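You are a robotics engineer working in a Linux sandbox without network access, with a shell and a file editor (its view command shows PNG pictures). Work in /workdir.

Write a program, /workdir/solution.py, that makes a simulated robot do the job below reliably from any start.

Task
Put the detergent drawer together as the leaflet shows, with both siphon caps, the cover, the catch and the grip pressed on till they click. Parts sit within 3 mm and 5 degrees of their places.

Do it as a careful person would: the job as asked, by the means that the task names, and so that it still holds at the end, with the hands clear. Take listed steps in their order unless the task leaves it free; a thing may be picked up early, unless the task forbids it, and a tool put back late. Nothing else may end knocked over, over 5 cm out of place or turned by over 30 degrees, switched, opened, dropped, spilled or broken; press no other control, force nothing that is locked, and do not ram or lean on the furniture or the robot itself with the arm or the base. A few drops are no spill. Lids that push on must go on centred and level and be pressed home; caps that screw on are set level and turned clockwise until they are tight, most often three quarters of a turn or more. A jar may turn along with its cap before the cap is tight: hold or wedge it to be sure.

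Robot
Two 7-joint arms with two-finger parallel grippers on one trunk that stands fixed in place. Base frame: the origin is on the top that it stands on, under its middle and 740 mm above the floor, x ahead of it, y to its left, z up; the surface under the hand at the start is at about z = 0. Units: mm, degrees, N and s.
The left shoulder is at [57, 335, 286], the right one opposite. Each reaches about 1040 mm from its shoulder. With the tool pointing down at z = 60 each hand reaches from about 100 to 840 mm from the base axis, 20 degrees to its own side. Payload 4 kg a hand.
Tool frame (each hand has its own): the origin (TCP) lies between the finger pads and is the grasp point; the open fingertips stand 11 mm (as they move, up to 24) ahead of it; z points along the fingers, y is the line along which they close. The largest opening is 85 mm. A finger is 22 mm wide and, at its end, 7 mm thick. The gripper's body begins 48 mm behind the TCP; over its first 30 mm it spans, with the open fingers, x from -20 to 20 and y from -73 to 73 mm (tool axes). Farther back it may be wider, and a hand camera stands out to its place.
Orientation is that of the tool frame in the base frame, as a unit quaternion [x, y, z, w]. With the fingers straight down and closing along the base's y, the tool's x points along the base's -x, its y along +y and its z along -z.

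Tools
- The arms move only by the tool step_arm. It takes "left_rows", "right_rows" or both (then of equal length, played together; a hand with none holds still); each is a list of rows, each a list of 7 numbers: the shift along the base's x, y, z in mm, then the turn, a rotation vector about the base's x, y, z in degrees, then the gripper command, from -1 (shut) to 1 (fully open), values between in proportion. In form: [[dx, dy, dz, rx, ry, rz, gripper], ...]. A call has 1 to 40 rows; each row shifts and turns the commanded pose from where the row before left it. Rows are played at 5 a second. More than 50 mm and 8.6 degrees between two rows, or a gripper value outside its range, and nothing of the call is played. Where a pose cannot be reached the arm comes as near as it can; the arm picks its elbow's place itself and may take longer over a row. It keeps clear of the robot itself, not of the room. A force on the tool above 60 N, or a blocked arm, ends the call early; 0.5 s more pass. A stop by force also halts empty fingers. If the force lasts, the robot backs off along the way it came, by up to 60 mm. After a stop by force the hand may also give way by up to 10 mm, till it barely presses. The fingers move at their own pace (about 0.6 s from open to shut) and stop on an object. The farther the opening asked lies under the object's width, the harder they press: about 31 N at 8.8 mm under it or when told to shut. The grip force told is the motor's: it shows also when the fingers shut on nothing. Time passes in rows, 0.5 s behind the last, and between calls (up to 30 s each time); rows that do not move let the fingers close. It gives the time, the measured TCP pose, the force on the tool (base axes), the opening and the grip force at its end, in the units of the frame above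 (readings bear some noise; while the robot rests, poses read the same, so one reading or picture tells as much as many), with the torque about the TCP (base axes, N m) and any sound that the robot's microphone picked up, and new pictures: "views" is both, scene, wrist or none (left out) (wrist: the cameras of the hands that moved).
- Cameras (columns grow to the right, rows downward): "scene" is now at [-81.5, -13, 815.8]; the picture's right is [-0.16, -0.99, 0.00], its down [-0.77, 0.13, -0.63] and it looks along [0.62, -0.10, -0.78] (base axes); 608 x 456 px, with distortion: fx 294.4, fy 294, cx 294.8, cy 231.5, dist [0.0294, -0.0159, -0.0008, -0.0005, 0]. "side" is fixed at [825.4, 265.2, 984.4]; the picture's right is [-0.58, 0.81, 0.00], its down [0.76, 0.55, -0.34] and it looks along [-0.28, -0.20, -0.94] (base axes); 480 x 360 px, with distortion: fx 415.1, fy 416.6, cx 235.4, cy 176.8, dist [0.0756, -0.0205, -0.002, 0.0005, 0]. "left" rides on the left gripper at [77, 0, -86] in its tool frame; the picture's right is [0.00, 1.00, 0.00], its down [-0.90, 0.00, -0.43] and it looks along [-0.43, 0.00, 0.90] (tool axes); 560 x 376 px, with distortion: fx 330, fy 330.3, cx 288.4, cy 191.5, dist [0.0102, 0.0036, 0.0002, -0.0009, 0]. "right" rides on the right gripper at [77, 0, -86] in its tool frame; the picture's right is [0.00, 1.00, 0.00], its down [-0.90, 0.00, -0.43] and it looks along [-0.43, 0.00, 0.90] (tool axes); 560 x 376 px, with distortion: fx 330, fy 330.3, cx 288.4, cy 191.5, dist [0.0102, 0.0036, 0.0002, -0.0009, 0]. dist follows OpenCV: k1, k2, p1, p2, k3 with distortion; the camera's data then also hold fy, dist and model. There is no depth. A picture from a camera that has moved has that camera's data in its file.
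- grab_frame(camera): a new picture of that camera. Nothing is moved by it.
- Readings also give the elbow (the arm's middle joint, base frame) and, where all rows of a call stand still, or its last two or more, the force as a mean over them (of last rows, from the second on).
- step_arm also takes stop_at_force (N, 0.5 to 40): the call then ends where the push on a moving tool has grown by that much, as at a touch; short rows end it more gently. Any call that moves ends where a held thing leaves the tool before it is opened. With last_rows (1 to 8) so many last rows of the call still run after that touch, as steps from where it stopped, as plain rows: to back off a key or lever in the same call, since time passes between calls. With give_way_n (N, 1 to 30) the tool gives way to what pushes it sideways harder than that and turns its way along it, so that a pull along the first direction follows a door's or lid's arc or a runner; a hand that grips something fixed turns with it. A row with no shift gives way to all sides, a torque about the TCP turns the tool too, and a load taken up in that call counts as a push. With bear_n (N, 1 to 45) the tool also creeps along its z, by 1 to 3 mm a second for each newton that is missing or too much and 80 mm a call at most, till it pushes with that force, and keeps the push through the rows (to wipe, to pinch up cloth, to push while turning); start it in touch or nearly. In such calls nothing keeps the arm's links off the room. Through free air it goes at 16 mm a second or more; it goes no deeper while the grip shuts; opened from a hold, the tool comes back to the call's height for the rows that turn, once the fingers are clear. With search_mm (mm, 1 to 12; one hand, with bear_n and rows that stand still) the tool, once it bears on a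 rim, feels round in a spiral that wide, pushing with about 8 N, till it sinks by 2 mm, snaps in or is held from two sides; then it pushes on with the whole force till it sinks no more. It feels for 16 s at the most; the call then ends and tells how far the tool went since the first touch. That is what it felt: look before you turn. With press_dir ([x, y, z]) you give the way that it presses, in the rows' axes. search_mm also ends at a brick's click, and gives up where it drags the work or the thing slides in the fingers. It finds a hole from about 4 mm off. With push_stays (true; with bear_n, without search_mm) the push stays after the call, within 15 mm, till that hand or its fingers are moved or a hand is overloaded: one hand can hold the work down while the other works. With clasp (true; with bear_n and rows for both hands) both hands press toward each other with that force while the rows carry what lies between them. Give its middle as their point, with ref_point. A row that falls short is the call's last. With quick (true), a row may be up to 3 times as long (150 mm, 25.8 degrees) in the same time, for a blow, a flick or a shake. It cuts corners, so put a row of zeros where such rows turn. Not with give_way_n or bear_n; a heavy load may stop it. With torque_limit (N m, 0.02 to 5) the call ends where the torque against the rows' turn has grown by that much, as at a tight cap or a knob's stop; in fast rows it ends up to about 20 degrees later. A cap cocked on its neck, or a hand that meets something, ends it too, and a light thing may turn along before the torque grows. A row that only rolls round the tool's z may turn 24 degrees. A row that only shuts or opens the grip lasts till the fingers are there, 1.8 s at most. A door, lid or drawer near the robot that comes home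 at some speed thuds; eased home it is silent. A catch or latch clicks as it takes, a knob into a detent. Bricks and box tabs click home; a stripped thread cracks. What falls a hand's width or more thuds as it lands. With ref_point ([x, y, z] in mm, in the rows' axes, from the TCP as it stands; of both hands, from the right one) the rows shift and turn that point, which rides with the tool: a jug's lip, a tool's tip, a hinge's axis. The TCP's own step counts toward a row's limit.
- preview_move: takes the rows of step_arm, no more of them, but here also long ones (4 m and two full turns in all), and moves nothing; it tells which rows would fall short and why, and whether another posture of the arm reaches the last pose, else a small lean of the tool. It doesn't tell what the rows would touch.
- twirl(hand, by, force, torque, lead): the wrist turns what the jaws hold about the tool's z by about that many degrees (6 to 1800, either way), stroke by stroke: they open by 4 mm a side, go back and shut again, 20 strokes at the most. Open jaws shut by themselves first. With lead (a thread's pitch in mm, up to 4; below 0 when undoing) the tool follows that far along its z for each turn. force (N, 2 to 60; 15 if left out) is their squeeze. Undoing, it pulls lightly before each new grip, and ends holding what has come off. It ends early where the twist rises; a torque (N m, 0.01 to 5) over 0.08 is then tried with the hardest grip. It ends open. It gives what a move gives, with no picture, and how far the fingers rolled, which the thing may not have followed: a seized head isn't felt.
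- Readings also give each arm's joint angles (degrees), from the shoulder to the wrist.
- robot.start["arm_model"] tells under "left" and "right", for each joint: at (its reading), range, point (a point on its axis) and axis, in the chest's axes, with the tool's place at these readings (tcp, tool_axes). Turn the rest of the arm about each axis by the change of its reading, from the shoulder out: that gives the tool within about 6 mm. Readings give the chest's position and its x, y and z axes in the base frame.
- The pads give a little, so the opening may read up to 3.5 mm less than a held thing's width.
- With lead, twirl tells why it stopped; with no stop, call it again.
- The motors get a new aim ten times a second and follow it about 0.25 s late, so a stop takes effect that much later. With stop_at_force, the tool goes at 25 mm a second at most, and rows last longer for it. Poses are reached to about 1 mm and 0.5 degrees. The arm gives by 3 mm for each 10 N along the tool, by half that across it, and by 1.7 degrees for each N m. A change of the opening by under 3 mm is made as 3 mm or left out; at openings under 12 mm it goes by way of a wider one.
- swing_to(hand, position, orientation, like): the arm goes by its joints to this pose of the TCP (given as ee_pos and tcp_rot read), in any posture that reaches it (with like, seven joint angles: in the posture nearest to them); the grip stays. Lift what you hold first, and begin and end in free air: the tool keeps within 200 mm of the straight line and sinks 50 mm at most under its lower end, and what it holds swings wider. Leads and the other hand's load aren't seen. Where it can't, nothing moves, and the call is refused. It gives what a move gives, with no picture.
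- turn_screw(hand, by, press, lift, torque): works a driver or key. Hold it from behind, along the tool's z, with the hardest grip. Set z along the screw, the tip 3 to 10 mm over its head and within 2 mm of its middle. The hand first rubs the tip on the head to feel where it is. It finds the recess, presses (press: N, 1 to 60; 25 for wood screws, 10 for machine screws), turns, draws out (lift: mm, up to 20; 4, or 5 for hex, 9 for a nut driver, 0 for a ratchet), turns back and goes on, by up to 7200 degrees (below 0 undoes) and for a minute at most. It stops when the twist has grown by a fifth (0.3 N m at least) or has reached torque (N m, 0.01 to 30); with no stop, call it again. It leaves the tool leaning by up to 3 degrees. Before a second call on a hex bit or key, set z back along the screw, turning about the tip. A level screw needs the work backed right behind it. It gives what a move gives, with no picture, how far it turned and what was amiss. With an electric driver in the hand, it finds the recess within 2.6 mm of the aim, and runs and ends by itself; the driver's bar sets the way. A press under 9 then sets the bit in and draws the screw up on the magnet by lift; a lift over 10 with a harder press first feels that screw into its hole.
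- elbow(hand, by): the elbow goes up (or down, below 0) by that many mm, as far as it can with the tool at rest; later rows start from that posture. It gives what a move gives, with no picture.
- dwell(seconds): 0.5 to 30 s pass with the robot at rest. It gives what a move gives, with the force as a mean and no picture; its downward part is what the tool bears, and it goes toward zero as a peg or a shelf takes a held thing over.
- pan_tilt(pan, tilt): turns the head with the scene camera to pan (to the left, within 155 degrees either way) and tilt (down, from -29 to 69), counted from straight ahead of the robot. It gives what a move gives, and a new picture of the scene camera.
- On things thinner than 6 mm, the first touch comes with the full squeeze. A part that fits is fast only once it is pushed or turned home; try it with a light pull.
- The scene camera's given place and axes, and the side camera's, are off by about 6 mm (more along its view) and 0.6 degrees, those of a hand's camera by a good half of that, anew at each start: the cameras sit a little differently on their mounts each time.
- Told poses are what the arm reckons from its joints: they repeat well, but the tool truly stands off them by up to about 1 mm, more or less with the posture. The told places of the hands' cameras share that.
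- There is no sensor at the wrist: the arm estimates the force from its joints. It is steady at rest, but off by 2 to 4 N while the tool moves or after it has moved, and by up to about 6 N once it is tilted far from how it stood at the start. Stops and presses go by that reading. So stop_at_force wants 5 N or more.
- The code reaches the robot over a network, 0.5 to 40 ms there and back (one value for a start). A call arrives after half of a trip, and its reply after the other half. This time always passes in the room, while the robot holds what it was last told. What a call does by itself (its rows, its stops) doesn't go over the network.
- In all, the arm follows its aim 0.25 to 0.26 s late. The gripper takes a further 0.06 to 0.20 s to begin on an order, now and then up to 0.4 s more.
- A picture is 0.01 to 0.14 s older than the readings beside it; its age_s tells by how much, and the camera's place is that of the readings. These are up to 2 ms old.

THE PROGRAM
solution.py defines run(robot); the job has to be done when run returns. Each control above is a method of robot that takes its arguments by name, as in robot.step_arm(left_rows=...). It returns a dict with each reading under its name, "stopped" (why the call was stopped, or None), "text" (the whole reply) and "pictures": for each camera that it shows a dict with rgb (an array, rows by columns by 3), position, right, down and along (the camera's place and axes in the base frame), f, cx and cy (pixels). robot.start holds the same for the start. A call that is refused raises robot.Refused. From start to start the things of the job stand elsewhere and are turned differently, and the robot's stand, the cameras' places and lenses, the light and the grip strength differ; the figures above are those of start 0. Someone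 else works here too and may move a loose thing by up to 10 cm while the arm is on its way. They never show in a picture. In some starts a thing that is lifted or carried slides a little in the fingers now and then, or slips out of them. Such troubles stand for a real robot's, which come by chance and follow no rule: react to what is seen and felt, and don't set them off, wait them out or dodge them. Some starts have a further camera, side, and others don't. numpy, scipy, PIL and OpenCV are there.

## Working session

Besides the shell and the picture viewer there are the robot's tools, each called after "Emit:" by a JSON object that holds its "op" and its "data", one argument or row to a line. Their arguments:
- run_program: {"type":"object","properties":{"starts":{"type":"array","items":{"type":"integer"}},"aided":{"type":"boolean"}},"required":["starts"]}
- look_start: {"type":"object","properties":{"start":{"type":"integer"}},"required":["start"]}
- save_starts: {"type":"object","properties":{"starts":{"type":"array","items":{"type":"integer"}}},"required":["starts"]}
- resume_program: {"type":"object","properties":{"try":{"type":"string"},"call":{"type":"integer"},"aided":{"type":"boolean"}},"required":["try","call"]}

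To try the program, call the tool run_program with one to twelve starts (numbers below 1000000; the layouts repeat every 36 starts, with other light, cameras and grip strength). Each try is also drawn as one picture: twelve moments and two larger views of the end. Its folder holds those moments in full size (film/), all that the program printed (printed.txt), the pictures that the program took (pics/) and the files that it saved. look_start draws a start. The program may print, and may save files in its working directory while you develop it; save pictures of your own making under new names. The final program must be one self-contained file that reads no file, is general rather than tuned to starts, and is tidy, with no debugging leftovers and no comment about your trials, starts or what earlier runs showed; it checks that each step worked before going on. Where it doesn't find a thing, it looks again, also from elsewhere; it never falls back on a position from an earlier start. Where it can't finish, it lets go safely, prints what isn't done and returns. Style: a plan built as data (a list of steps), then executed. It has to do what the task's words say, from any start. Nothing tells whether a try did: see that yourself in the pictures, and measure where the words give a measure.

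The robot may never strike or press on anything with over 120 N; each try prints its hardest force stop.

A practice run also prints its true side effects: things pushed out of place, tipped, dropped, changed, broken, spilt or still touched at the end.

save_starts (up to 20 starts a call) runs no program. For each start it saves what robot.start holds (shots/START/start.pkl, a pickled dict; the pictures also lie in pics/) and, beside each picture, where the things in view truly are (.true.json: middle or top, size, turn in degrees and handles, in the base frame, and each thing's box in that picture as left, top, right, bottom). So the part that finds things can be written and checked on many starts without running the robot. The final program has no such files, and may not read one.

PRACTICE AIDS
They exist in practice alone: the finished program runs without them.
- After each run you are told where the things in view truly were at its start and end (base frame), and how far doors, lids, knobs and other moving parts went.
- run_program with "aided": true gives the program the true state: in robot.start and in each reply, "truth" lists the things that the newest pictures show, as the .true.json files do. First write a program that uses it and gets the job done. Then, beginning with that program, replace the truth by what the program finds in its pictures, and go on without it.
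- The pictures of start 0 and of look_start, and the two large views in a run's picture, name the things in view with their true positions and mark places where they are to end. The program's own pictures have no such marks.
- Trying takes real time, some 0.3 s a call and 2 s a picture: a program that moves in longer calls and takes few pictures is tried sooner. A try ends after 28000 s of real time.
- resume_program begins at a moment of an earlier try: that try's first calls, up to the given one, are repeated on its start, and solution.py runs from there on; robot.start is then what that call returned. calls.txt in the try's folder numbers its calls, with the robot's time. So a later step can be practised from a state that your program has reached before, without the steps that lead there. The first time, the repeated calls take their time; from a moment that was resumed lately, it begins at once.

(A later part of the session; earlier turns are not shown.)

```bash
cd /workdir && ls && wc -l src/*.py && cat src/h_job.py
```

```text
bak
build.py
dev
pics
runs
shots
solution.py
src
start0
tab.py
tab.txt
tab2.py
   184 src/a_geom.py
   157 src/b_parts.py
    93 src/c_kin.py
   416 src/d_vision.py
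   112 src/e_rig.py
   168 src/f_room.py
   255 src/g_planner.py
   587 src/h_job.py
    34 src/i_plan.py
  2006 total


# ---------------------------------------------------------------- skills

GOOD = 0.6         # the share of a thing's edges that has to show
FAIR = 0.5         # the same for a part in the hand or in the body
ATTEMPTS = 9       # how often a step is taken up again
PRESS_FORCES = 18, 27, 36, 45


def direction(azimuth, tilt):
    """Downward, tilted toward an azimuth."""
    return about_z(azimuth) @ about_y(-tilt) @ (0, 0, -1)


def levelled(kind, T):
    """T turned about the thing's middle into the rest that it is nearest to, if it is near one."""
    for rest in kind.rests:
        for up in (rest[2, :3], -rest[2, :3]):
            if angle(T[2, :3], up) < 3:
                middle = pose(*apply(T, kind.shape.middle))
                return middle @ pose(0, 0, 0, *np.degrees(np.cross(T[:3, :3] @ up, (0, 0, 1)))) @ inverse(middle) @ T
    return T


def apart(A, B, point):
    """How far a point of a thing, and by what angle the thing, is moved from pose A to pose B."""
    return norm(apply(A, point) - apply(B, point)), norm(turn_between(A, B))


class Job:
    """The things that the robot can do; each raises Failed if it did not work.

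    It keeps the seats of the parts that are in the body; those that are home are fitted, and belong to the assembly.
    """

    def __init__(self, robot):
        self.rig, scene = Rig(robot), robot.start["pictures"]["scene"]
        self.room = Room(self.rig.arms, View(scene, camera_pose(scene)))
        self.arm = self.rig.arms[0]
        self.things, self.seats, self.fitted, self.avoid = {}, {}, [], []
        self.body, self.assembly = None, BODY
        for arm in self.rig.arms:
            self.view(arm, robot.start["pictures"][arm.name])

    # ------------------------------------------------------------ getting about

    def hand(self, arm):
        """Balls that fill the hand and what it holds, in the tool's frame."""
        if arm.hold:
            return np.vstack([gripper_balls(arm.opening, arm.opening), placed(load_balls(arm.hold.thing.kind), arm.hold.seen)])
        return gripper_balls(max(arm.opening, arm.asked), min(arm.opening, arm.asked))

    def way(self, arm, joints):
        """The postures of a clear way to joints, if need be by way of higher ones; or None."""
        hand, load = self.hand(arm), [arm.hold and arm.hold.thing]
        route = functools.partial(self.room.route, arm, hand=hand, but=load, loaded=bool(arm.hold))
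        high, higher = ([arm.chain.lifted(q, height) for q in (arm.joints, joints)] for height in (150, 300))
        parked = self.room.parked(arm)
        for stops in ([], high, higher, [parked], [high[0], parked, high[1]], [higher[0], parked, higher[1]]):
            if all(arm.chain.slack(q) > 0 and self.room.arm_gap(arm, q, hand, load) > 0 for q in stops):
                legs = list(itertools.takewhile(bool, itertools.starmap(route, itertools.pairwise([arm.joints, *stops, joints]))))
                if len(legs) > len(stops):
                    return sum(legs, [])
        note("no way", arm.joints, joints)  #DBG
        return None

    def travel(self, arm, joints):
        postures = self.way(arm, joints)
        if postures is None:
            raise Failed(f"the {arm.name} arm finds no clear way")
        for posture in postures:
            self.rig.swing(arm, posture)

    def park(self, arm):
        if abs(arm.joints - self.room.parked(arm)).max() > 10:
            self.travel(arm, self.room.parked(arm))

    def go(self, arm, joints, opening=None):
        """Parks the other arm and takes this one to a posture, where it opens to opening."""
        if arm is not self.arm:
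            self.park(self.arm)
            self.arm = arm
        if opening is not None and opening < arm.asked:
            self.rig.set_fingers(arm, opening)
        hold = arm.hold
        try:
            self.travel(arm, joints)
        except Failed:
            if arm.hold is hold:
                self.avoid.append((arm, arm.chain.forward(joints)[0]))
            raise
        if opening is not None:
            self.rig.set_fingers(arm, opening)

    def back_off(self):
        """Raises the working hand out of whatever it is close to."""
        arm = self.arm
        balls = placed(self.hand(arm), arm.tool)
        if min(self.room.gap(balls, [arm.hold and arm.hold.thing]), (balls @ (0, 0, 1, -1)).min()) < 20:
            self.rig.step(arm, raised(arm.tool, 45), 5, 25)

    # ------------------------------------------------------------ looking

    def view(self, arm, picture=None):
        picture = picture or self.rig.picture(arm)
        load = [(arm.hold.thing.kind.shape, arm.tool @ arm.hold.seen)] if arm.hold else []
        view = View(picture, arm.tool @ arm.camera, [(finger_shape(arm.opening), arm.tool), *load])
        if arm.table is None:
            arm.table = commonest_tint(view, self.room.top[::3], self.room.tint)
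        view.table = arm.table
        record(view, arm)  #DBG
        return view

    def look_at(self, target, distances, directions, opening=60):
        """A view of target along the first of directions that a hand can take; a hand with a part looks past it."""
        hold, options = self.arm.hold, []
        camera = NOMINAL_CAMERA @ pose(ry=22 * bool(hold))
        for (k, along), distance, arm in itertools.product(enumerate(directions), distances, [self.arm] if hold else self.rig.arms):
            aim = Rotation.align_vectors([along], [(0, 0, 1)])[0].as_rotvec(degrees=True)
            for roll in range(0, 360, 30):
                tool = pose(*(target - distance * along), *aim) @ pose(rz=roll) @ inverse(camera)
                joints = arm.chain.posture(tool, 0)
                if joints is not None and tilt(tool) < 65:
                    effort = abs(joints - arm.joints).max() / 40 + 2 * SWITCH_COST * (arm is not self.arm) + tilt(tool) / 15
                    effort += max(abs(joints - self.room.parked(arm))[0] - 70, 0) / 8
                    options.append((4 * k + 4 * distances.index(distance) + effort, arm, tool))
        hand = (self.hand(self.arm) if hold else gripper_balls(opening, opening)) + (0, 0, 0, 10)
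        for _, arm, tool in sorted(options, key=lambda option: option[0]):
            postures = not shunned(self.avoid, arm, tool) and self.room.posture(arm, tool, hand, but=[hold and hold.thing])
            if postures and self.way(arm, postures[0]):
                self.go(arm, postures[0], None if hold else opening)
                return self.view(arm)
        raise Failed("no hand can take the view that is needed")

    def look_down(self, target, distance):
        outward = heading(target)
        return self.look_at(target, [distance, 1.25 * distance], [direction(outward + a, t) for a, t in
                                                                  ((0, 0), (0, 15), (180, 15), (0, 30), (180, 30), (0, 45))], 85)

    def scan(self, offset=0):
        """Views of the whole table within reach."""
        views = []
        for u, w in ((190, 150), (190, -130), (470, -130), (750, -130), (750, 150), (470, 150)):
            with contextlib.suppress(Failed):
                views.append(self.look_down((u + offset) * self.room.along + (w + offset / 2) * self.room.across, 480 - abs(offset)))
        if not views:
            raise Failed("no hand can look at the table")
        return views

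    def with_riders(self, thing):
        """A thing, and all that moves with it."""
        if thing.kind is STAND:
            return [thing] + [part for part in self.things.values() if part.kind in (COMB, FLAP) and part not in self.seats]
        return [thing, *self.seats] if thing is self.body else [thing]

    def detect(self, thing, views, centre, extent, rests):
        """The best fit of a thing at rest in views, among the others whose places are known; or None."""
        left_out = self.with_riders(thing) + [t for t in self.room.things if t.astray]
        others = [t for t in self.room.things if t not in left_out and t.pose is not None]
        among, fits = self.room.shapes(left_out), []
        if thing.kind in (COMB, FLAP):
            fits += [settle(thing.kind, self.things["stand"].pose @ pose(x, 0, 5), views, among) for x in (-25, 25)]
            rests = [rest for rest in rests if rest[2, 2] < 0.9]
        fits += search(self.assembly if thing is self.body else thing.kind, rests, views, centre, extent, among, self.room.edges)
        fits = [f for f in fits if f.support > GOOD and not any(
            t.kind.shape.distance(apply(inverse(t.pose) @ f.pose, thing.kind.shape.middle[None]))[0] < 2 for t in others)]
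        note("detect", thing.name, [(round(float(f.support), 2), int(f.score), apply(f.pose, thing.kind.shape.middle).round()) for f in sorted(fits, key=lambda f: -f.score)][:3])  #DBG
        return max(fits, key=lambda f: f.score, default=None)

    def survey(self, wanted):
        """Parks the arms, then finds each of the wanted things (name, kind, how it lies) and what else is in the way."""
        for arm in self.rig.arms:
            self.rig.swing(arm, self.room.parked(arm))
        for name, kind, _ in wanted:
            self.things[name] = Thing(name, kind)
        self.room.things += self.things.values()
        self.body, views = self.things["body"], []
        for offset in (0, 90, -90):
            views += self.scan(offset)
            for name, kind, rest in wanted:
                thing = self.things[name]
                if thing.pose is None and (kind not in (COMB, FLAP) or self.things["stand"].pose is not None):
                    found = self.detect(thing, views, 480 * self.room.along, 560, kind.rests if offset else [kind.rests[rest]])
                    thing.pose = found and levelled(kind, found.pose)
            missing = [name for name, thing in self.things.items() if thing.pose is None]
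            if not missing:
                break
        else:
            raise Failed("not found: " + ", ".join(missing))
        self.room.walls = [max(self.room.walls, key=lambda wall: wall[0] @ self.things["leaflet"].middle)]
        self.room.map_clutter(views)
        self.sight(self.body, self.look_down(self.body.middle, 300))
        overlay(views, self.room.shapes(), self.room)  #DBG

    def find_resting(self, thing, views, extent):
        """The fit of a thing that rests on the table or in the stand, or None."""
        if thing.kind in (COMB, FLAP):
            stand = self.things["stand"]
            found = self.detect(stand, views, stand.middle * (1, 1, 0), 130, STAND.rests)
            stand.pose = found.pose if found and found.support > 0.8 else stand.pose
        found = self.detect(thing, views, thing.middle * (1, 1, 0), extent, thing.kind.rests)
        overlay(views, [(thing.kind.shape, found.pose)] if found else [])  #DBG
        return found

    def find_tumbled(self, thing, centre):
        """The fit of a part that lies anyhow near centre, from views on all sides; or None."""
        views, shown, target = [], set(), np.r_[centre[:2], 30]
        for azimuth, lean in ((0, 0), (0, 22), (120, 22), (240, 22)):
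            with contextlib.suppress(Failed):
                views.append(self.look_at(target, [240, 300], [direction(azimuth + aside, lean) for aside in (0, 30, -30)], 85))
                shown.add(self.shows_body(views[-1]))
        if shown - {None} == {False}:
            self.relocate(self.body)
        if len(views) < 2:
            return None
        resting = self.find_resting(thing, views, 200)
        fits = search_tumbled(thing.kind, views, target, self.room.shapes([thing]), [thing.pose])
        note("tumbled", [(round(float(f.support), 2), int(f.score), apply(f.pose, thing.kind.shape.middle).round(), round(angle(f.pose[:3, 2], (0, 0, 1)))) for f in fits])  #DBG
        tell(thing, target, self.room)  #DBG
        found = max((f for f in fits if f.support > FAIR), key=lambda f: f.score, default=None)
        thing.tumbled = bool(found) and not (resting and resting.score > 0.75 * found.score)
        overlay(views, [(thing.kind.shape, found.pose)] if thing.tumbled else [])  #DBG
        return found if thing.tumbled else resting

    def relocate(self, thing):
        """Finds a thing that is no longer where it was: near by, among others, then anywhere."""
        near = [lambda: self.find_resting(thing, [self.view(self.arm)], 130),
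                lambda: self.find_resting(thing, [self.look_down(thing.middle * (1, 1, 0), 330)], 220)]
        places = [lambda: thing.middle, lambda: self.body.middle, lambda: self.room.likeliest_place(thing, self.scan(45))]
        among = [lambda place=place: self.find_tumbled(thing, place()) for place in places if thing is not self.body]
        anywhere = [lambda offset=offset: self.find_resting(thing, self.scan(offset), 700) for offset in (0, 90)]
        thing.misses, thing.tumbled = thing.misses + 1, False
        for look in near * (thing.misses < 2) + among[:1] + anywhere[:1] + among[1:] + anywhere[1:]:
            with contextlib.suppress(Failed):
                if found := look():
                    self.put(thing, found.pose if thing.tumbled else levelled(thing.kind, found.pose))
                    thing.astray = thing.socket_seen = False
                    return
        raise Failed(f"the {thing.name} is nowhere to be seen")

    def put(self, thing, T):
        """Notes where a thing is, and with the body all that has been fitted to it."""
        thing.pose = T
        for part, seat in self.seats.items():
            part.pose = self.body.pose @ seat.pose

    def miss(self, thing, why="is not where it was"):
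        """Notes that a thing has to be looked for; gives the failure."""
        thing.astray = True
        return Failed(f"the {thing.name} {why}")

    def sight(self, thing, view):
        """Corrects the pose of a thing at rest, and tells its sides or ends apart where the view shows them."""
        kind, among = thing.kind, self.room.shapes([thing])
        found = (settle if thing.socket_seen else settle_either_way)(kind, thing.pose, [view], among)
        note("sight", thing.name, round(found.support, 2), int(found.length), (found.pose - thing.pose)[:3, 3], turn_between(thing.pose, found.pose))  #DBG
        if kind.turns == 1:
            turned = settle(kind, spun(thing.pose, kind.shape, 180), [view], among)
            note("  turned", turned.support, int(turned.length))  #DBG
            found = turned if turned.support > found.support + 0.04 else found
        overlay([view], [(kind.shape, found.pose)])  #DBG
        if found.support < GOOD:
            raise self.miss(thing)
        self.put(thing, levelled(kind, found.pose))
< truncated lines 289-334 >
...   return None
        if found.support < GOOD or found.weakest < FAIR or abs(found.pose[2, 3]) > 6:
            return False
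        self.put(body, found.pose)
        body.misses = 0
        return True

    def measure_body(self, view):
        if not self.shows_body(view):
            raise self.miss(self.body)

    # ------------------------------------------------------------ handling

    def take(self, thing, move):
        """Grips and lifts a part; where it lies crowded, more slowly, and minding that the body stays behind."""
        arm, grasp, planned, crowded = move.arm, move.grasp, thing.pose, thing.tumbled or move.grasp.makeshift
        self.go(arm, move.take.back, grasp.opening)
        if not crowded:
            self.sight(thing, self.view(arm))
        if max(apart(planned, thing.pose, thing.kind.shape.middle)) > 9:
            raise Failed(f"the {thing.name} lies otherwise than planned")
        goal = thing.pose @ grasp.tool
        stopped = (self.rig.step(arm, goal @ pose(z=-30), *(3, 10) if crowded else ())
                   or self.rig.step(arm, goal @ pose(z=-8), 5, 10) or self.rig.step(arm, goal, 2, 10))
        there = not stopped or norm((arm.tool - goal)[:3, 3]) < 2.5
        if there and thing.middle[2] < 4:    # so flat a part is taken with the fingertips on the table
            self.rig.step(arm, raised(goal, -4), 1, 5)
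        if there:
            self.rig.set_fingers(arm, 0)
        note("gripped", arm.opening, grasp.width, (inverse(goal) @ arm.tool)[:3, 3], arm.force)  #DBG
        least, most = (2, grasp.opening - 2) if grasp.makeshift else (max(grasp.width - 4, 1), grasp.width + 2.5)
        if not (there and least < arm.opening < most):
            self.let_go(arm, grasp.opening - arm.opening)
            raise self.miss(thing, "was not gripped")
        taken = shifted(inverse(grasp.tool), (inverse(arm.tool) @ goal)[:3, 3] * (1, 0, 1))
        arm.hold = Hold(thing, arm.opening, heading(-arm.tool[2, [2, 0]]), taken, taken, taken, poor=grasp.makeshift)
        self.rig.step(arm, shifted(arm.tool, 20 * unit(move.take.lift)), 5, 20)
        if crowded and self.shows_body(self.view(arm)) is False:
            self.rig.step(arm, goal, 2, 10)
            self.let_go(arm, grasp.opening - arm.opening)
            self.avoid.append((arm, goal))
            thing.astray = True
            raise self.miss(self.body, "has come along")
        self.rig.step(arm, shifted(goal, move.take.lift), *(5, 20) if crowded else ())
        thing.misses, thing.tumbled = 0, False
        arm.hold.image = self.view(arm).image

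    def let_go(self, arm, spread):
        arm.hold = None
        self.rig.set_fingers(arm, min(arm.opening + spread, 85))
        self.rig.step(arm, arm.tool @ pose(z=-APPROACH), 10)

    def set_down(self, arm, target):
        thing, poor = arm.hold.thing, arm.hold.poor
        for height in (50, 30):
            seen = self.measure_hold(arm, self.view(arm))
            goal = target @ inverse(arm.hold.seen)
            self.rig.step(arm, raised(goal, height if not seen else 25))
            if seen:
                break
        stopped = self.rig.step(arm, raised(goal, 7), 3, 8)
        if stopped and seen:
            self.avoid.append((arm, goal))
            raise Failed(f"something is in the way of the {thing.name}")
        if not stopped:
            self.rig.step(arm, raised(goal, -5), 1, 5)
        note("set down", (arm.tool - goal)[:3, 3], arm.force)  #DBG
        self.let_go(arm, SPREAD)
        thing.pose, thing.astray = target, poor or not seen

    def line_up(self, arm, place, mouth):
        """Brings the held part just above its guide, looking and correcting; gives the tool's pose for the seat."""
        hold = arm.hold
        for look in range(5):
            view = self.view(arm)
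            seen = self.measure_hold(arm, view)
            self.measure_body(view)
            if hold.poor:
                raise Failed(f"the {hold.thing.name} has slid in the fingers")
            target = self.body.pose @ place
            goal, off = target @ inverse(hold.seen), norm((inverse(target) @ hold.thing.pose)[:2, 3])
            note("off", off)  #DBG
            self.rig.step(arm, shifted(goal, (mouth + (25 + 15 * (look % 2) if not seen else 5 if look else 12)) * target[:3, 2]), 8)
            if seen and look and off < 1.5:
                return goal
        hold.poor = True
        raise Failed(f"the {hold.thing.name} could not be lined up")

    def elbow_room(self, thing, place):
        """The least shift of the body that lets a part come down beside it, clear of its neighbours; None if there is no need."""
        def gap(kind, T, shift):
            balls = np.insert(kind.shape.points, 3, 0, 1)
            return self.room.gap(placed(balls, shifted(self.body.pose @ T, shift)), [thing, *self.with_riders(self.body)])

        for shift in sorted(itertools.product(range(-28, 29, 4), range(-28, 29, 4), [0]), key=lambda s: np.hypot(s[0], 1.5 * s[1])):
            shift = self.body.pose[:3, :3] @ shift
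            if gap(thing.kind, place, shift) > 6 and gap(BODY, pose(), shift) > min(gap(BODY, pose(), 0) - 1, 4):
                return shift if shift.any() else None
        return None

    def insert(self, arm, seat, target):
        """Lowers the held part into its guide, feeling for it where it stands on the rim, and lets go.

        Where the part would come down on a neighbour, it draws the body aside once it is in its guide.
        """
        thing, place = arm.hold.thing, inverse(self.body.pose) @ target

        def height():
            return (arm.tool - goal)[2, 3]

        for _ in range(3):
            goal = self.line_up(arm, place, seat.mouth)
            aside = self.elbow_room(thing, place) if seat.overhangs else None
            self.rig.step(arm, shifted(goal, (-20 if aside is None else 25) * self.body.pose[:3, 2]), 1.5, 8)
            note("pushed", (arm.tool - goal)[:3, 3], arm.force, self.rig.clicks, aside)  #DBG
            if height() > seat.entered:
                self.rig.bear(arm, 12, search_mm=4)
                note("searched", (arm.tool - goal)[:3, 3], arm.force, self.rig.clicks)  #DBG
                beside = aside is None and norm((arm.tool - goal)[:2, 3]) > 4
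                if beside and (height() > 5 or not seat.click):
                    self.rig.step(arm, raised(arm.tool, seat.mouth + 15 - height()), 5)
                    continue
            if aside is not None and height() < seat.entered:
                self.rig.step(arm, raised(arm.tool, 25 - height()), 3)
                self.rig.step(arm, shifted(arm.tool, aside), 2, 15)
                self.put(self.body, shifted(self.body.pose, aside))
                self.rig.step(arm, raised(arm.tool, -40), 1.5, 8)
                note("drawn", (arm.tool - goal)[:3, 3], arm.force)  #DBG
            if seat.loose + 3 < height() < seat.entered:
                self.rig.bear(arm, 12)
                note("borne", (arm.tool - goal)[:3, 3], arm.force, self.rig.clicks)  #DBG
            left_at = height()
            if left_at < seat.entered:
                arm.hold, self.seats[thing] = None, seat
                self.put(self.body, self.body.pose)
                self.let_go(arm, 0.6 * SPREAD)
                return left_at
            self.rig.step(arm, raised(arm.tool, 25), 5)
        arm.hold.poor = True
        raise Failed(f"the {thing.name} does not go in")

    def press(self, thing, forces):
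        """Presses on the middle of a part's top with the closed fingertips, harder till it clicks; gives its height over the seat."""
        top = apply(thing.pose, (0, 0, thing.kind.shape.high[2]))
        options = []
        for arm, yaw, lean in itertools.product(self.rig.arms, range(0, 360, 15), (0, 10, -10, 20, -20, 30, -30)):
            tool = pose(*top, rz=yaw) @ pose(ry=180 + lean) @ pose(10 * np.sign(lean), 0, -fingertip(0))
            cost = reach_cost(arm, tool[None])[0] + (lean / 5) ** 2 + norm(turn_between(arm.tool, tool)) / 30 + 20 * (arm is not self.arm)
            options += [(cost, arm, tool)] * bool(cost < np.inf)
        for _, arm, tool in sorted(options, key=lambda option: option[0]):
            postures = not shunned(self.avoid, arm, tool) and self.room.posture(arm, tool, gripper_balls(0, 0), [raised(tool, 55)], [thing])
            if postures:
                break
        else:
            raise Failed(f"no hand can press on the {thing.name}")
        self.go(arm, postures[1], 0)
        planned, clicks = thing.pose, self.rig.clicks
        self.measure_body(self.view(arm))
        tool = thing.pose @ inverse(planned) @ tool
        self.rig.step(arm, raised(tool, 40))
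        if self.rig.step(arm, raised(tool, 8), 3, 6) or self.rig.step(arm, raised(tool, -8), 1.5, 6):
            note("touched", (arm.tool - tool)[:3, 3], arm.force, self.rig.clicks)  #DBG
            for force in forces:
                if self.rig.clicks == clicks and (force == forces[0] or (arm.tool - tool)[2, 3] < 6):
                    self.rig.bear(arm, force)
                    note("pressed", force, (arm.tool - tool)[:3, 3], arm.force, self.rig.clicks)  #DBG
        height = (arm.tool - tool)[2, 3]
        self.rig.step(arm, raised(tool, 55), 10)
        return height

    def in_seat(self, thing):
        """Whether the part shows in its seat, from here or from above."""
        for look in (lambda: self.view(self.arm), lambda: self.look_down(thing.middle, 220)):
            view = look()
            self.measure_body(view)
            found = fit(thing.kind.shape, thing.pose, [view], (1, 1, 0.3, 0.5, 0.5, 1), reaches=(5, 3, 2), among=self.room.shapes([thing]))
            note("check", found.support, int(found.length), (inverse(thing.pose) @ found.pose)[:3, 3], turn_between(thing.pose, found.pose))  #DBG
            overlay([view], [(thing.kind.shape, found.pose)])  #DBG
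            shift, turn = apart(thing.pose, found.pose, thing.kind.shape.middle)
            if found.support > FAIR and shift < 3 and turn < 5:
                return True
        return False

    def height_in_guide(self, thing, seat):
        """How high a loose part stands in its guide; None if it is not in it."""
        for turn in np.arange(0, 360, 360 / thing.kind.turns):
            for T in (thing.pose, flipped(thing.kind, thing.pose)) if thing.kind.socket else (thing.pose,):
                local = inverse(self.body.pose @ seat.pose @ pose(rz=turn)) @ T
                if norm(local[:2, 3]) < 3 and -3 < local[2, 3] < seat.entered and norm(turn_between(pose(), local)) < 10:
                    return local[2, 3]
        return None

    def next_move(self, thing, seat):
        """The next carry of a part; one that lies badly is first taken anyhow to a free spot."""
        def planner(choices):
            return Planner(self.room, thing, choices, self.body, seat, self.arm, self.avoid)

        known = self.arm.hold or thing.socket_seen or not thing.kind.socket
        known = known or not thing.tumbled and (abs(thing.pose[2, 2]) > 0.7 or self.find_socket(thing))
        regular = planner(grasps(thing.kind))
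        move = known and regular.next_move()
        if not move and not self.arm.hold and (choices := makeshift_grasps(thing, self.room, len(self.avoid) + thing.misses)):
            move = planner(choices).put_away(regular)
        if not move:
            raise Failed(f"the {thing.name} can be put nowhere") if self.arm.hold else self.miss(thing, "cannot be gripped as it lies")
        note("MOVE", thing.name, move.arm.name, round(tilt(thing.pose @ move.grasp.tool)), round(tilt(move.target @ move.grasp.tool)), move.grasp.width, move.grasp.opening, move.grasp.makeshift, move.seated, move.target[:3, 3])  #DBG
        return move

    def carry(self, thing, seat):
        """Takes a part one move nearer to its seat; gives the height at which it was let go there."""
        move = self.next_move(thing, seat)
        if move.take:
            self.take(thing, move)
        self.go(move.arm, move.leave.up)
        return self.insert(move.arm, seat, move.target) if move.seated else self.set_down(move.arm, move.target)

    def press_home(self, thing, height, clicks):
        """Presses a part that is in its guide till it has clicked, or stands at its height if it has no catch."""
        if not self.seats[thing].click:
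            if height > 2.5:
                height = self.press(thing, PRESS_FORCES[:1])
            return abs(height) < 5 and self.in_seat(thing)
        for _ in range(3):
            if self.rig.clicks == clicks:
                height = self.press(thing, PRESS_FORCES)
            if self.rig.clicks > clicks:
                return True
            self.avoid.append((self.arm, self.arm.tool))
            if not self.in_seat(thing):
                return False
        print(f"The {thing.name} is in its seat and was pressed with {PRESS_FORCES[-1]} N, but no click was heard.")
        return True

    def mount(self, name, seat):
        """Brings a part to its seat and presses it home."""
        thing, clicks, height, refusals = self.things[name], self.rig.clicks, 0, 0
        self.avoid = []
        for attempt in range(ATTEMPTS):
            try:
                if attempt:
                    self.back_off()
                for _ in range(5):
                    for other in self.things.values():
                        if other.astray:
                            self.relocate(other)
                    if thing in self.seats:
                        break
                    if not self.arm.hold and refusals < 2 and (height := self.height_in_guide(thing, seat)) is not None:
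                        thing.tumbled, self.seats[thing] = False, seat
                        self.put(self.body, self.body.pose)
                        break
                    height = self.carry(thing, seat)
                else:
                    raise Failed(f"the {name} has not got to its seat")
                if self.press_home(thing, height, clicks):
                    self.fitted, self.assembly = [*self.fitted, thing], joined(self.assembly, thing.kind, seat.pose)
                    return
                del self.seats[thing]
                thing.misses, refusals = thing.misses + 1, refusals + 1
                raise self.miss(thing, "is not home")
            except Failed as failure:
                note("TROUBLE", failure)  #DBG
                if attempt == ATTEMPTS - 1:
                    raise

    def clear_hands(self):
        """Puts down what is still held, and parks the arms."""
        self.avoid = []
        for _ in range(ATTEMPTS):
            with contextlib.suppress(Failed):
                self.back_off()
                if self.arm.hold:
                    self.arm.hold.poor = True
                    self.carry(self.arm.hold.thing, Seat(pose(), 0, 0))
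                for arm in self.rig.arms:
                    self.park(arm)
                return
```

```bash
cd /workdir && cat src/i_plan.py src/g_planner.py
```

```text
# ---------------------------------------------------------------- the plan

# What stands on the table, and in which of its rests; each is looked for among the ones before it.
THINGS = [("leaflet", LEAFLET, 0), ("body", BODY, 0), ("stand", STAND, 0), ("liquid flap", FLAP, 0), ("powder comb", COMB, 0),
          ("softener cover", COVER, 0), ("front panel", PANEL, 0), ("release catch", CATCH, 0), ("first siphon cap", CAP, 1),
          ("second siphon cap", CAP, 1), ("grip", GRIP, 0)]

# The leaflet's steps, in its order.
PLAN = [
    (Job.survey, THINGS),
    (Job.mount, "powder comb", Seat(pose(-70, -31.5, 4), mouth=46, loose=6)),
    (Job.mount, "liquid flap", Seat(pose(45, -31.5, 4), mouth=46, loose=6)),
    (Job.mount, "first siphon cap", Seat(pose(-88, 31.5, 4), mouth=32, loose=16, click=True)),
    (Job.mount, "second siphon cap", Seat(pose(-32, 31.5, 4), mouth=32, loose=16, click=True)),
    (Job.mount, "softener cover", Seat(pose(-60, 31.5, 45.5), mouth=4.5, loose=1, click=True)),
    (Job.mount, "release catch", Seat(pose(60, 31.5, 40), mouth=12, loose=3, click=True)),
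    (Job.mount, "front panel", Seat(pose(135.5, 0, 1), mouth=49, loose=1, overhangs=True)),
    (Job.mount, "grip", Seat(pose(135.5, 0, 71), mouth=10, loose=3, click=True)),
    (Job.clear_hands,),
]


def run(robot):
    job = Job(robot)
    for number, (skill, *arguments) in enumerate(PLAN):
        try:
            skill(job, *arguments)
        except Failed as failure:
            left = [step[1] for step in PLAN[number:] if step[0] is Job.mount]
            print(f"Stopped, as {failure}.  Not fitted: {', '.join(left) or 'nothing'}.")
            job.clear_hands()
            return


# ---------------------------------------------------------------- choosing hands and grasps

SPREAD = 14        # how much wider than a part the fingers open
APPROACH = 60      # how far before a part the hand stops to look
LIFT = 75          # how high a part is lifted off the table
REGRASP_COST = 22
SWITCH_COST = 5


@dataclass
class Seat:
    """A part's place on the body.  The part meets its guide mouth above there, and may be let go of loose above."""
    pose: np.ndarray
    mouth: float
    loose: float
    click: bool = False
    overhangs: bool = False

    @property
    def entered(self):
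        """The height below which the part is in its guide."""
        return max(self.mouth - 10, self.mouth / 2 + 0.75)


@dataclass
class Stance:
    """Postures for taking or leaving a part: at it, backed off along the fingers, and moved clear by lift."""
    at: np.ndarray
    back: np.ndarray
    up: np.ndarray
    lift: np.ndarray


@dataclass
class Grasp:
    """The tool's pose in a part's frame, the width that the fingers close on, and how far they are open before.

    The grasps of one group differ in depth only.
    """
    tool: np.ndarray
    width: float
    opening: float
    cost: float
    group: int
    makeshift: bool = False


@dataclass
class Move:
    """One carry of a part.  Without take, the part is in the hand already."""
    arm: Arm
    grasp: Grasp
    take: Stance
    leave: Stance
    target: np.ndarray
    seated: bool
    cost: float


@functools.cache
def grasps(kind):
    """All grasps that the pinches of a kind allow."""
    found = []
    face = np.array([(x, 0, -z) for x in np.arange(-10.5, 11, 1.0) for z in np.arange(0.5, 30, 1.0)])
    for number, pinch in enumerate(kind.pinches):
        opening = min(pinch.width + SPREAD, 85)
        balls = gripper_balls(opening, pinch.width)
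        place = pose(*pinch.point) @ {"x": pose(rz=90), "y": pose(), "z": pose(rx=90)}[pinch.axis]
        offsets = np.unique(np.linspace(-pinch.play, pinch.play, 5))
        for group, (flip, lean, offset) in enumerate(itertools.product((0, 180), np.arange(-180, 180, 7.5), offsets)):
            for depth in pinch.depth - np.arange(0, 11, 1.25):
                tip = place @ pose(rz=flip) @ pose(ry=180 + lean) @ pose(offset, 0, depth)
                area = min((kind.shape.distance(apply(tip, face + (0, side * (pinch.width / 2 - 0.4), 0))) < 0).sum() for side in (-1, 1))
                T = tip @ pose(z=-fingertip(pinch.width))
                if area > pinch.area and (kind.shape.distance(apply(T, balls[:, :3])) - balls[:, 3]).min() > 1:
                    end_on = max(22 - angle((T @ NOMINAL_CAMERA)[:3, 3], (0, 0, 1)), 0)
                    cost = pinch.cost + 250 / area + 0.3 * (pinch.depth - depth + abs(offset)) + 0.7 * end_on
                    found += [Grasp(pose(rz=180 * k / pinch.copies) @ T, pinch.width, opening, cost, group + 500 * k + 10000 * number)
                              for k in range(pinch.copies)]
    return found


def makeshift_grasps(thing, room, seed):
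    """Grasps of a part just as it lies, however crowded: the fingers close across it wherever they can get to."""
    shape, random, found = thing.kind.shape, np.random.default_rng(seed), []
    filling, volume = apply(thing.pose, shape.filling[0]), shape.filling[1]
    for group in range(12000):
        down = random.normal((0, 0, -1), random.choice((0.04, 0.15, 0.5)))
        axes = (thing.pose[:3, 2], unit(np.cross(thing.pose[:3, 2], down))) if thing.kind.turns > 2 else thing.pose[:3, :3].T
        skew = random.normal(0, random.choice((0.01, 0.2)), 3) * (1, 1, 0.3)
        across = unit(random.choice(axes) + skew) * random.choice((-1, 1))
        down = unit(down - (down @ across) * across)
        tip = pose(*random.choice(filling))
        tip[:3, :3] = np.c_[np.cross(across, down), across, down]
        tip = tip @ pose(random.uniform(-9, 9), 0, random.uniform(0, 5))
        x, y, z = apply(inverse(tip), filling).T
        y, beside = (y[(abs(x) < half) & (abs(z + 15) < 15)] for half in (11, 17))
        if down[2] > -0.5 or len(y) < 8 or np.ptp(y) > 76 or (area := len(y) * volume / np.ptp(y)) < 25:
            continue
        width, spread = np.ptp(y) + 0.5, random.choice((7, 9, SPREAD))
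        tool = tip @ pose(0, (y.min() + y.max()) / 2, -fingertip(width))
        balls = placed(gripper_balls(min(width + spread, 85), width), tool)
        if (shape.distance(apply(inverse(thing.pose), balls[:, :3])) - balls[:, 3]).min() > 1 and room.gap(
                placed(between_fingers(min(width + spread, 85), width), tool), [thing]) > 0:
            gap = min(room.gap(balls, [thing]), (balls @ (0, 0, 1, -1)).min() + 1, 7)
            lever = norm(np.cross(filling.mean(0) - tip[:3, 3], across))
            cost = 1000 / area + lever / 4 + 30 * norm(skew) + (SPREAD - spread) - 4 * gap + 6 * (np.ptp(beside) - np.ptp(y))
            found += [Grasp(inverse(thing.pose) @ tool, width, min(width + spread, 85), cost, group, True)] * bool(gap > 1.5)
    return sorted(found, key=lambda grasp: grasp.cost)[:150]


def load_balls(kind):
    points = kind.shape.points[::len(kind.shape.points) // 70 + 1]
    return np.c_[points, np.zeros(len(points))]


def reach_cost(arm, tools):
    """A first guess at how hard these tool poses are to reach; infinite where they are out of reach."""
    wrists = tools[:, :3, 3] - arm.chain.hand * tools[:, :3, 2] - arm.chain.shoulder
    near, far = norm(wrists), norm(wrists + (0, 0, 80))
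    cost = np.clip((far - 690) / 8, 0, None) + np.clip((300 - near) / 15, 0, None)
    return np.where((np.maximum(near, far) < 728) & (np.minimum(near, far) > 255) & (tools[:, 2, 2] < -0.4), cost, np.inf)


def tilt(tools):
    return np.degrees(np.arccos(np.clip(-tools[..., 2, 2], -1, 1)))


def shunned(avoid, arm, tool):
    """Whether that arm has already failed at a pose like this."""
    return any(arm is a and norm(turn_between(tool, T)) < 20 and norm((tool - T)[:3, 3]) < 90 for a, T in avoid)


class Planner:
    """Finds the next carry that brings a part to its seat by one of the choices of grasp, if need be by way of the table."""

    def __init__(self, room, thing, choices, body, seat, arm, avoid):
        self.room, self.thing, self.seat, self.arm, self.avoid = room, thing, seat, arm, avoid
        self.grasps = choices + ([Grasp(inverse(arm.hold.seen), arm.opening, min(arm.opening + SPREAD, 85), np.inf, -1, True)] if arm.hold else [])
        self.tools, self.widths, self.costs, self.groups, self.makeshift = (
            np.array([getattr(grasp, name) for grasp in self.grasps]) for name in ("tool", "width", "cost", "group", "makeshift"))
        self.tips = fingertip(self.widths)
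        self.seats = [body.pose @ seat.pose @ pose(rz=360 * k / thing.kind.turns) for k in range(thing.kind.turns)]
        self.seat_costs = {arm: [self.guess(arm, raised(T, seat.loose), True) for T in self.seats] for arm in room.arms}
        self.rests, self.stances = thing.kind.rests[thing.kind in (COMB, FLAP):], {}

    def guess(self, arm, T, seated=False):
        """A first guess at the cost of each grasp of the part at pose T."""
        tools = T @ self.tools
        lowest = tools[:, 2, 3] + self.tips * tools[:, 2, 2] - 11 * abs(tools[:, 2, 0]) - (self.widths / 2 + 14) * abs(tools[:, 2, 1])
        clear = np.where(self.makeshift, lowest > -4, (lowest > -0.2) & (abs(tools[:, 2, 1]) < 0.3))
        for side, offset in self.room.walls:
            clear &= (tools[:, :3, 3] - arm.chain.hand * tools[:, :3, 2]) @ side < offset - 55
        leaning = (tilt(tools) / 7.5) ** 2 + ((tilt(tools) - 45).clip(0) / 2) ** 2 if seated else (tilt(tools) / 15) ** 2
        return np.where(clear, reach_cost(arm, tools) + leaning + (12 * tools[:, 2, 1]) ** 2 + 8 * (lowest < 1), np.inf)

    def stance(self, arm, T, grasp, seated):
        key = arm, T.tobytes(), grasp
        if key not in self.stances:
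            tool = raised(T, self.seat.loose * seated) @ self.tools[grasp]
            rise = max(self.seat.mouth - self.seat.loose + 30, 50) if seated else LIFT
            hand = gripper_balls(min(self.widths[grasp] + 0.6 * SPREAD, 85) if seated else self.grasps[grasp].opening, self.widths[grasp])
            way_in = np.vstack([placed(hand, tool @ pose(z=-d)) for d in (0, 20, 40)])
            upward = seated or self.room.gap(placed(hand, raised(tool, rise)), [self.thing]) > 1.5
            lift, postures = rise * (np.array([0, 0, 1]) if upward else -tool[:3, 2]), None
            if not shunned(self.avoid, arm, tool) and self.room.gap(way_in, [self.thing]) > 1.5:
                postures = self.room.posture(arm, tool, hand, (tool @ pose(z=-APPROACH), shifted(tool, lift)), [self.thing])
            self.stances[key] = postures and Stance(*postures, lift)
        return self.stances[key]

    def moves(self, source, targets, seated, last_arm):
        """The carries from source (None: the hand) to any of targets, the cheapest first."""
        options = []
        for arm in self.room.arms:
            if source is None:
                taking = np.where((self.groups < 0) & (arm is last_arm), 0, np.inf)
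            else:
                taking = self.guess(arm, source) + self.costs + SWITCH_COST * (arm is not last_arm)
            for k, target in enumerate(targets):
                cost = taking + (self.seat_costs[arm][k] if seated else self.guess(arm, target))
                order = np.argsort(cost)[:np.isfinite(cost).sum()]
                ahead = 0 if seated or not len(order) else self.outlook(target)
                options += [(cost[g] + ahead, cost[g], arm, g, target) for g in order[np.unique(self.groups[order], return_index=True)[1]]]
        for _, cost, arm, grasp, target in sorted(options, key=lambda option: option[0])[:6000]:
            take = None if source is None else self.stance(arm, source, grasp, False)
            leave = (take or source is None) and self.stance(arm, target, grasp, seated)
            if leave:
                swing = abs(leave.up - (take.up if take else arm.joints)).max()
                yield Move(arm, self.grasps[grasp], take, leave, target, seated, cost + swing / 30)

    def outlook(self, T):
        """A first guess at the cost of going on from pose T to the seat."""
        direct = min((self.guess(arm, T) + self.costs + np.min(self.seat_costs[arm], 0)).min() for arm in self.room.arms)
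        way = norm((T - self.seats[0])[:2, 3]) + norm((T - self.thing.pose)[:2, 3])
        return (0 if self.makeshift.all() else min(direct, 100 + 40 * (1 - T[2, 2]))) + way / 100

    def spots(self, rests):
        """Poses in which the part can be put down on the bare table in one of rests."""
        kind, room = self.thing.kind, self.room
        places = [u * room.along + w * room.across for u in range(150, 760, 25) for w in range(-250, 301, 25)]
        gaps = [room.gap(np.array([[*place[:2], z, kind.shape.radius] for z in (5, 25)]), [self.thing]) for place in places]
        chosen = []
        for gap, place in sorted(zip(gaps, places), key=lambda p: norm(p[1] - self.thing.middle) / 12 - p[0]):
            if gap > 12 and all(norm(place - other) > 90 for other in chosen):
                chosen.append(place)
        poses = []
        for rest in rests:
            for place, yaw in itertools.product(chosen[:8], range(0, 360, 15 if rest[2, 2] > 0.9 and kind.turns > 2 else 30)):
                T = pose(rz=yaw) @ rest
                poses.append(shifted(T, place - apply(T, kind.shape.middle) * (1, 1, 0)))
        return poses

    def stops(self, source, rests, last_arm):
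        """The cheapest carries from source to the table, each to another place or with another end up."""
        tried = []
        for move in self.moves(source, self.spots(rests), False, last_arm):
            if all(norm((move.target - T)[:3, 3]) > 1 or angle(move.target[:3, 2], T[:3, 2]) > 1 for T in tried):
                tried.append(move.target)
                yield move

    def best(self, source, last_arm, stops):
        """The first carry of the cheapest way found with at most so many stops, and the whole way's cost."""
        direct = min(itertools.islice(self.moves(source, self.seats, True, last_arm), 12), key=lambda move: move.cost, default=None)
        best = (direct, direct.cost) if direct else (None, np.inf)
        if stops and best[1] > REGRASP_COST + 10:
            for move in itertools.islice(self.stops(source, self.rests, last_arm), 6):
                cost = move.cost + REGRASP_COST + self.best(move.target, move.arm, stops - 1)[1]
                if cost < np.inf:
                    return (move, cost) if cost < best[1] else best
        return best

    def put_away(self, onward=None):
        """A move that takes the part, from the hand or from where it lies, to a free spot; or None.

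        It prefers a spot from which the planner onward finds a way to the seat.  If nothing else serves, the part is
        left as it lies, though it may topple.
        """
        kind, source, found = self.thing.kind, None if self.arm.hold else self.thing.pose, None
        rolled = [rest @ pose(rz=roll) for rest in kind.rests[1:] for roll in np.arange(0, 360, max(360 / kind.turns, 30))[1:]]
        for rests in (self.rests, rolled, [kind.rests[0], kind.grounded(self.thing.pose)]):
            for move in itertools.islice(self.stops(source, rests, self.arm), 6):
                if not onward or onward.best(move.target, move.arm, 1)[0]:
                    return move
                found = found or move
        return found

    def next_move(self):
        """The move to make now, or None."""
        if self.arm.hold:
            return (None if self.arm.hold.poor else self.best(None, self.arm, 0)[0]) or self.put_away()
        if self.thing.pose[2, 2] < -0.7:
            return self.put_away(self)
        return self.best(self.thing.pose, self.arm, 1)[0] or self.best(self.thing.pose, self.arm, 2)[0]
```

```bash
cd /workdir && sed -n 225,285p src/h_job.py; cat src/e_rig.py
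```

```text
    def relocate(self, thing):
        """Finds a thing that is no longer where it was: near by, among others, then anywhere."""
        near = [lambda: self.find_resting(thing, [self.view(self.arm)], 130),
                lambda: self.find_resting(thing, [self.look_down(thing.middle * (1, 1, 0), 330)], 220)]
        places = [lambda: thing.middle, lambda: self.body.middle, lambda: self.room.likeliest_place(thing, self.scan(45))]
        among = [lambda place=place: self.find_tumbled(thing, place()) for place in places if thing is not self.body]
        anywhere = [lambda offset=offset: self.find_resting(thing, self.scan(offset), 700) for offset in (0, 90)]
        thing.misses, thing.tumbled = thing.misses + 1, False
        for look in near * (thing.misses < 2) + among[:1] + anywhere[:1] + among[1:] + anywhere[1:]:
            with contextlib.suppress(Failed):
                if found := look():
                    self.put(thing, found.pose if thing.tumbled else levelled(thing.kind, found.pose))
                    thing.astray = thing.socket_seen = False
                    return
        raise Failed(f"the {thing.name} is nowhere to be seen")

    def put(self, thing, T):
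        """Notes where a thing is, and with the body all that has been fitted to it."""
        thing.pose = T
        for part, seat in self.seats.items():
            part.pose = self.body.pose @ seat.pose

    def miss(self, thing, why="is not where it was"):
        """Notes that a thing has to be looked for; gives the failure."""
        thing.astray = True
        return Failed(f"the {thing.name} {why}")

    def sight(self, thing, view):
        """Corrects the pose of a thing at rest, and tells its sides or ends apart where the view shows them."""
        kind, among = thing.kind, self.room.shapes([thing])
        found = (settle if thing.socket_seen else settle_either_way)(kind, thing.pose, [view], among)
        note("sight", thing.name, round(found.support, 2), int(found.length), (found.pose - thing.pose)[:3, 3], turn_between(thing.pose, found.pose))  #DBG
        if kind.turns == 1:
            turned = settle(kind, spun(thing.pose, kind.shape, 180), [view], among)
            note("  turned", turned.support, int(turned.length))  #DBG
            found = turned if turned.support > found.support + 0.04 else found
        overlay([view], [(kind.shape, found.pose)])  #DBG
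        if found.support < GOOD:
            raise self.miss(thing)
        self.put(thing, levelled(kind, found.pose))
        for T in (thing.pose, flipped(kind, thing.pose)) * bool(kind.socket):
            if (socket := has_socket(kind, T, view, among)) is not None:
                thing.pose, thing.socket_seen = T if socket else flipped(kind, T), True

    def find_socket(self, thing):
        """Looks at the ends of a part that lies on its side, to tell which one has the socket; tells if it could."""
        directions, among = [], self.room.shapes([thing])
        for (lean, aside), end in itertools.product(((45, 0), (36, 0), (45, 25), (45, -25)), (thing.pose, flipped(thing.kind, thing.pose))):
            along = direction(heading(end[:3, 2]) + aside, lean)
            directions += [along] * (not hidden(among, thing.middle - 170 * along, end[None, :3, 3], 4)[0])
        while directions and not thing.socket_seen:
            try:
                view = self.look_at(thing.middle, [150, 190], directions)
            except Failed:
                break
            self.sight(thing, view)
            directions = [along for along in directions if angle(along, view.pose[:3, 2]) > 24]
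        return thing.socket_seen

    def measure_hold(self, arm, view):


# ---------------------------------------------------------------- the robot

@dataclass
class Hold:
    """A part in the fingers, with its pose in the tool's frame as taken, after its last slide, and as last seen.

    It slides the way that it is pulled; down is that way's angle about the tool's y when it was taken.
    """
    thing: Thing
    width: float
    down: float
    taken: np.ndarray
    settled: np.ndarray
    seen: np.ndarray
    image: np.ndarray = None
    poor: bool = False


class Arm:
    """One arm: its readings, its camera's calibration, and what it holds."""

    def __init__(self, name, start):
        chest = pose(*start["chest position"])
        chest[:3, :3] = np.array(start["chest axes"]).T
        self.name, self.chain = name, Chain(start["arm_model"][name], chest)
        self.asked, self.hold = 85.0, None
        self.read(start)
        self.camera, self.table = calibrate(start["pictures"][name], self.opening), None

    def read(self, reply):
        self.joints = np.array(reply[self.name + "_joint angles"], float)
        self.opening = float(reply[self.name + "_grip_width"])
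        self.force = np.array(reply[self.name + "_ft_force"], float)
        self.tool = pose(*reply[self.name + "_ee_pos"])
        self.tool[:3, :3] = Rotation.from_quat(reply[self.name + "_tcp_rot"]).as_matrix()

    def links(self, joints):
        """The tool's pose, and balls that fill the upper arm (the first five), the forearm and the wrist."""
        tool, points, _ = self.chain.forward(joints)
        shoulder, elbow, wrist = points[1::2]
        centres = np.vstack([np.linspace(shoulder, elbow, 6)[1:], np.linspace(elbow, wrist, 6)[1:],
                             np.linspace(wrist, apply(tool, (0, 0, -200)), 3)[1:]])
        return tool, np.c_[centres, np.full(len(centres), 52.0)]


class Rig:
    """The robot's calls.  Each move notices when a held part is gone."""

    def __init__(self, robot):
        self.robot = robot
        self.arms = [Arm(name, robot.start) for name in ("left", "right")]
        self.clicks = 0

    def listen(self, reply):
        self.clicks += any(sound in str(reply.get("heard")) for sound in ("snap", "click"))
        return reply

    def call(self, tool, **arguments):
        reply = self.listen(getattr(self.robot, tool)(**arguments))
        trace(tool, reply)  #DBG
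        for arm in self.arms:
            arm.read(reply)
        for arm in self.arms:
            if arm.hold:
                thing = arm.hold.thing
                thing.pose = arm.tool @ arm.hold.seen
                if arm.opening < min(0.5 * arm.hold.width, 3) or "left the" in str(reply["stopped"]):
                    arm.hold, thing.astray = None, True
                    raise Failed(f"the {thing.name} has left the fingers")
        return reply

    def step(self, arm, goal, pace=20.0, touch=None):
        """Moves the tool straight to goal by pace mm a row, or till it meets a push of touch N; tells whether it was stopped."""
        shift, turn = goal[:3, 3] - arm.tool[:3, 3], turn_between(arm.tool, goal)
        count = int(np.clip(np.ceil(max(norm(shift) / pace, norm(turn) / 5)), 1, 40))
        rows = [[*(shift / count).tolist(), *(turn / count).tolist(), float(arm.asked / 42.5 - 1)]] * count
        return bool(self.call("step_arm", **{arm.name + "_rows": rows}, **({"stop_at_force": touch} if touch else {}))["stopped"])

    def bear(self, arm, force, **options):
        """Pushes straight down with so many newtons."""
        rows = [[0, 0, 0, 0, 0, 0, arm.asked / 42.5 - 1]] * 8
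        return self.call("step_arm", **{arm.name + "_rows": rows}, bear_n=force, press_dir=[0, 0, -1], **options)

    def swing(self, arm, joints, start=None):
        """Moves the joints to a posture, in shorter swings where a long one is refused."""
        start, goal = arm.joints if start is None else start, arm.chain.forward(joints)[0]
        try:
            self.call("swing_to", hand=arm.name, position=goal[:3, 3].tolist(), like=joints.tolist(),
                      orientation=Rotation.from_matrix(goal[:3, :3]).as_quat().tolist())
        except self.robot.Refused:
            note("refused", start, joints)  #DBG
            if abs(joints - start).max() < 10:
                self.step(arm, goal, 5, 15)
            else:
                self.swing(arm, (start + joints) / 2, start)
                self.swing(arm, joints, (start + joints) / 2)
        if norm(arm.tool[:3, 3] - goal[:3, 3]) > 8 or norm(turn_between(arm.tool, goal)) > 4:
            raise Failed(f"the {arm.name} arm did not get there")

    def set_fingers(self, arm, opening):
        if opening != arm.asked:
            arm.asked = opening
            self.step(arm, arm.tool)

    def picture(self, arm):
        """A picture from the hand's camera, which also tells the tool's turn more finely than the readings do."""
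        self.call("dwell", seconds=0.5)
        picture = self.listen(self.robot.grab_frame(camera=arm.name))["pictures"][arm.name]
        arm.tool[:3, :3] = (camera_pose(picture) @ inverse(NOMINAL_CAMERA))[:3, :3]
        return picture
```

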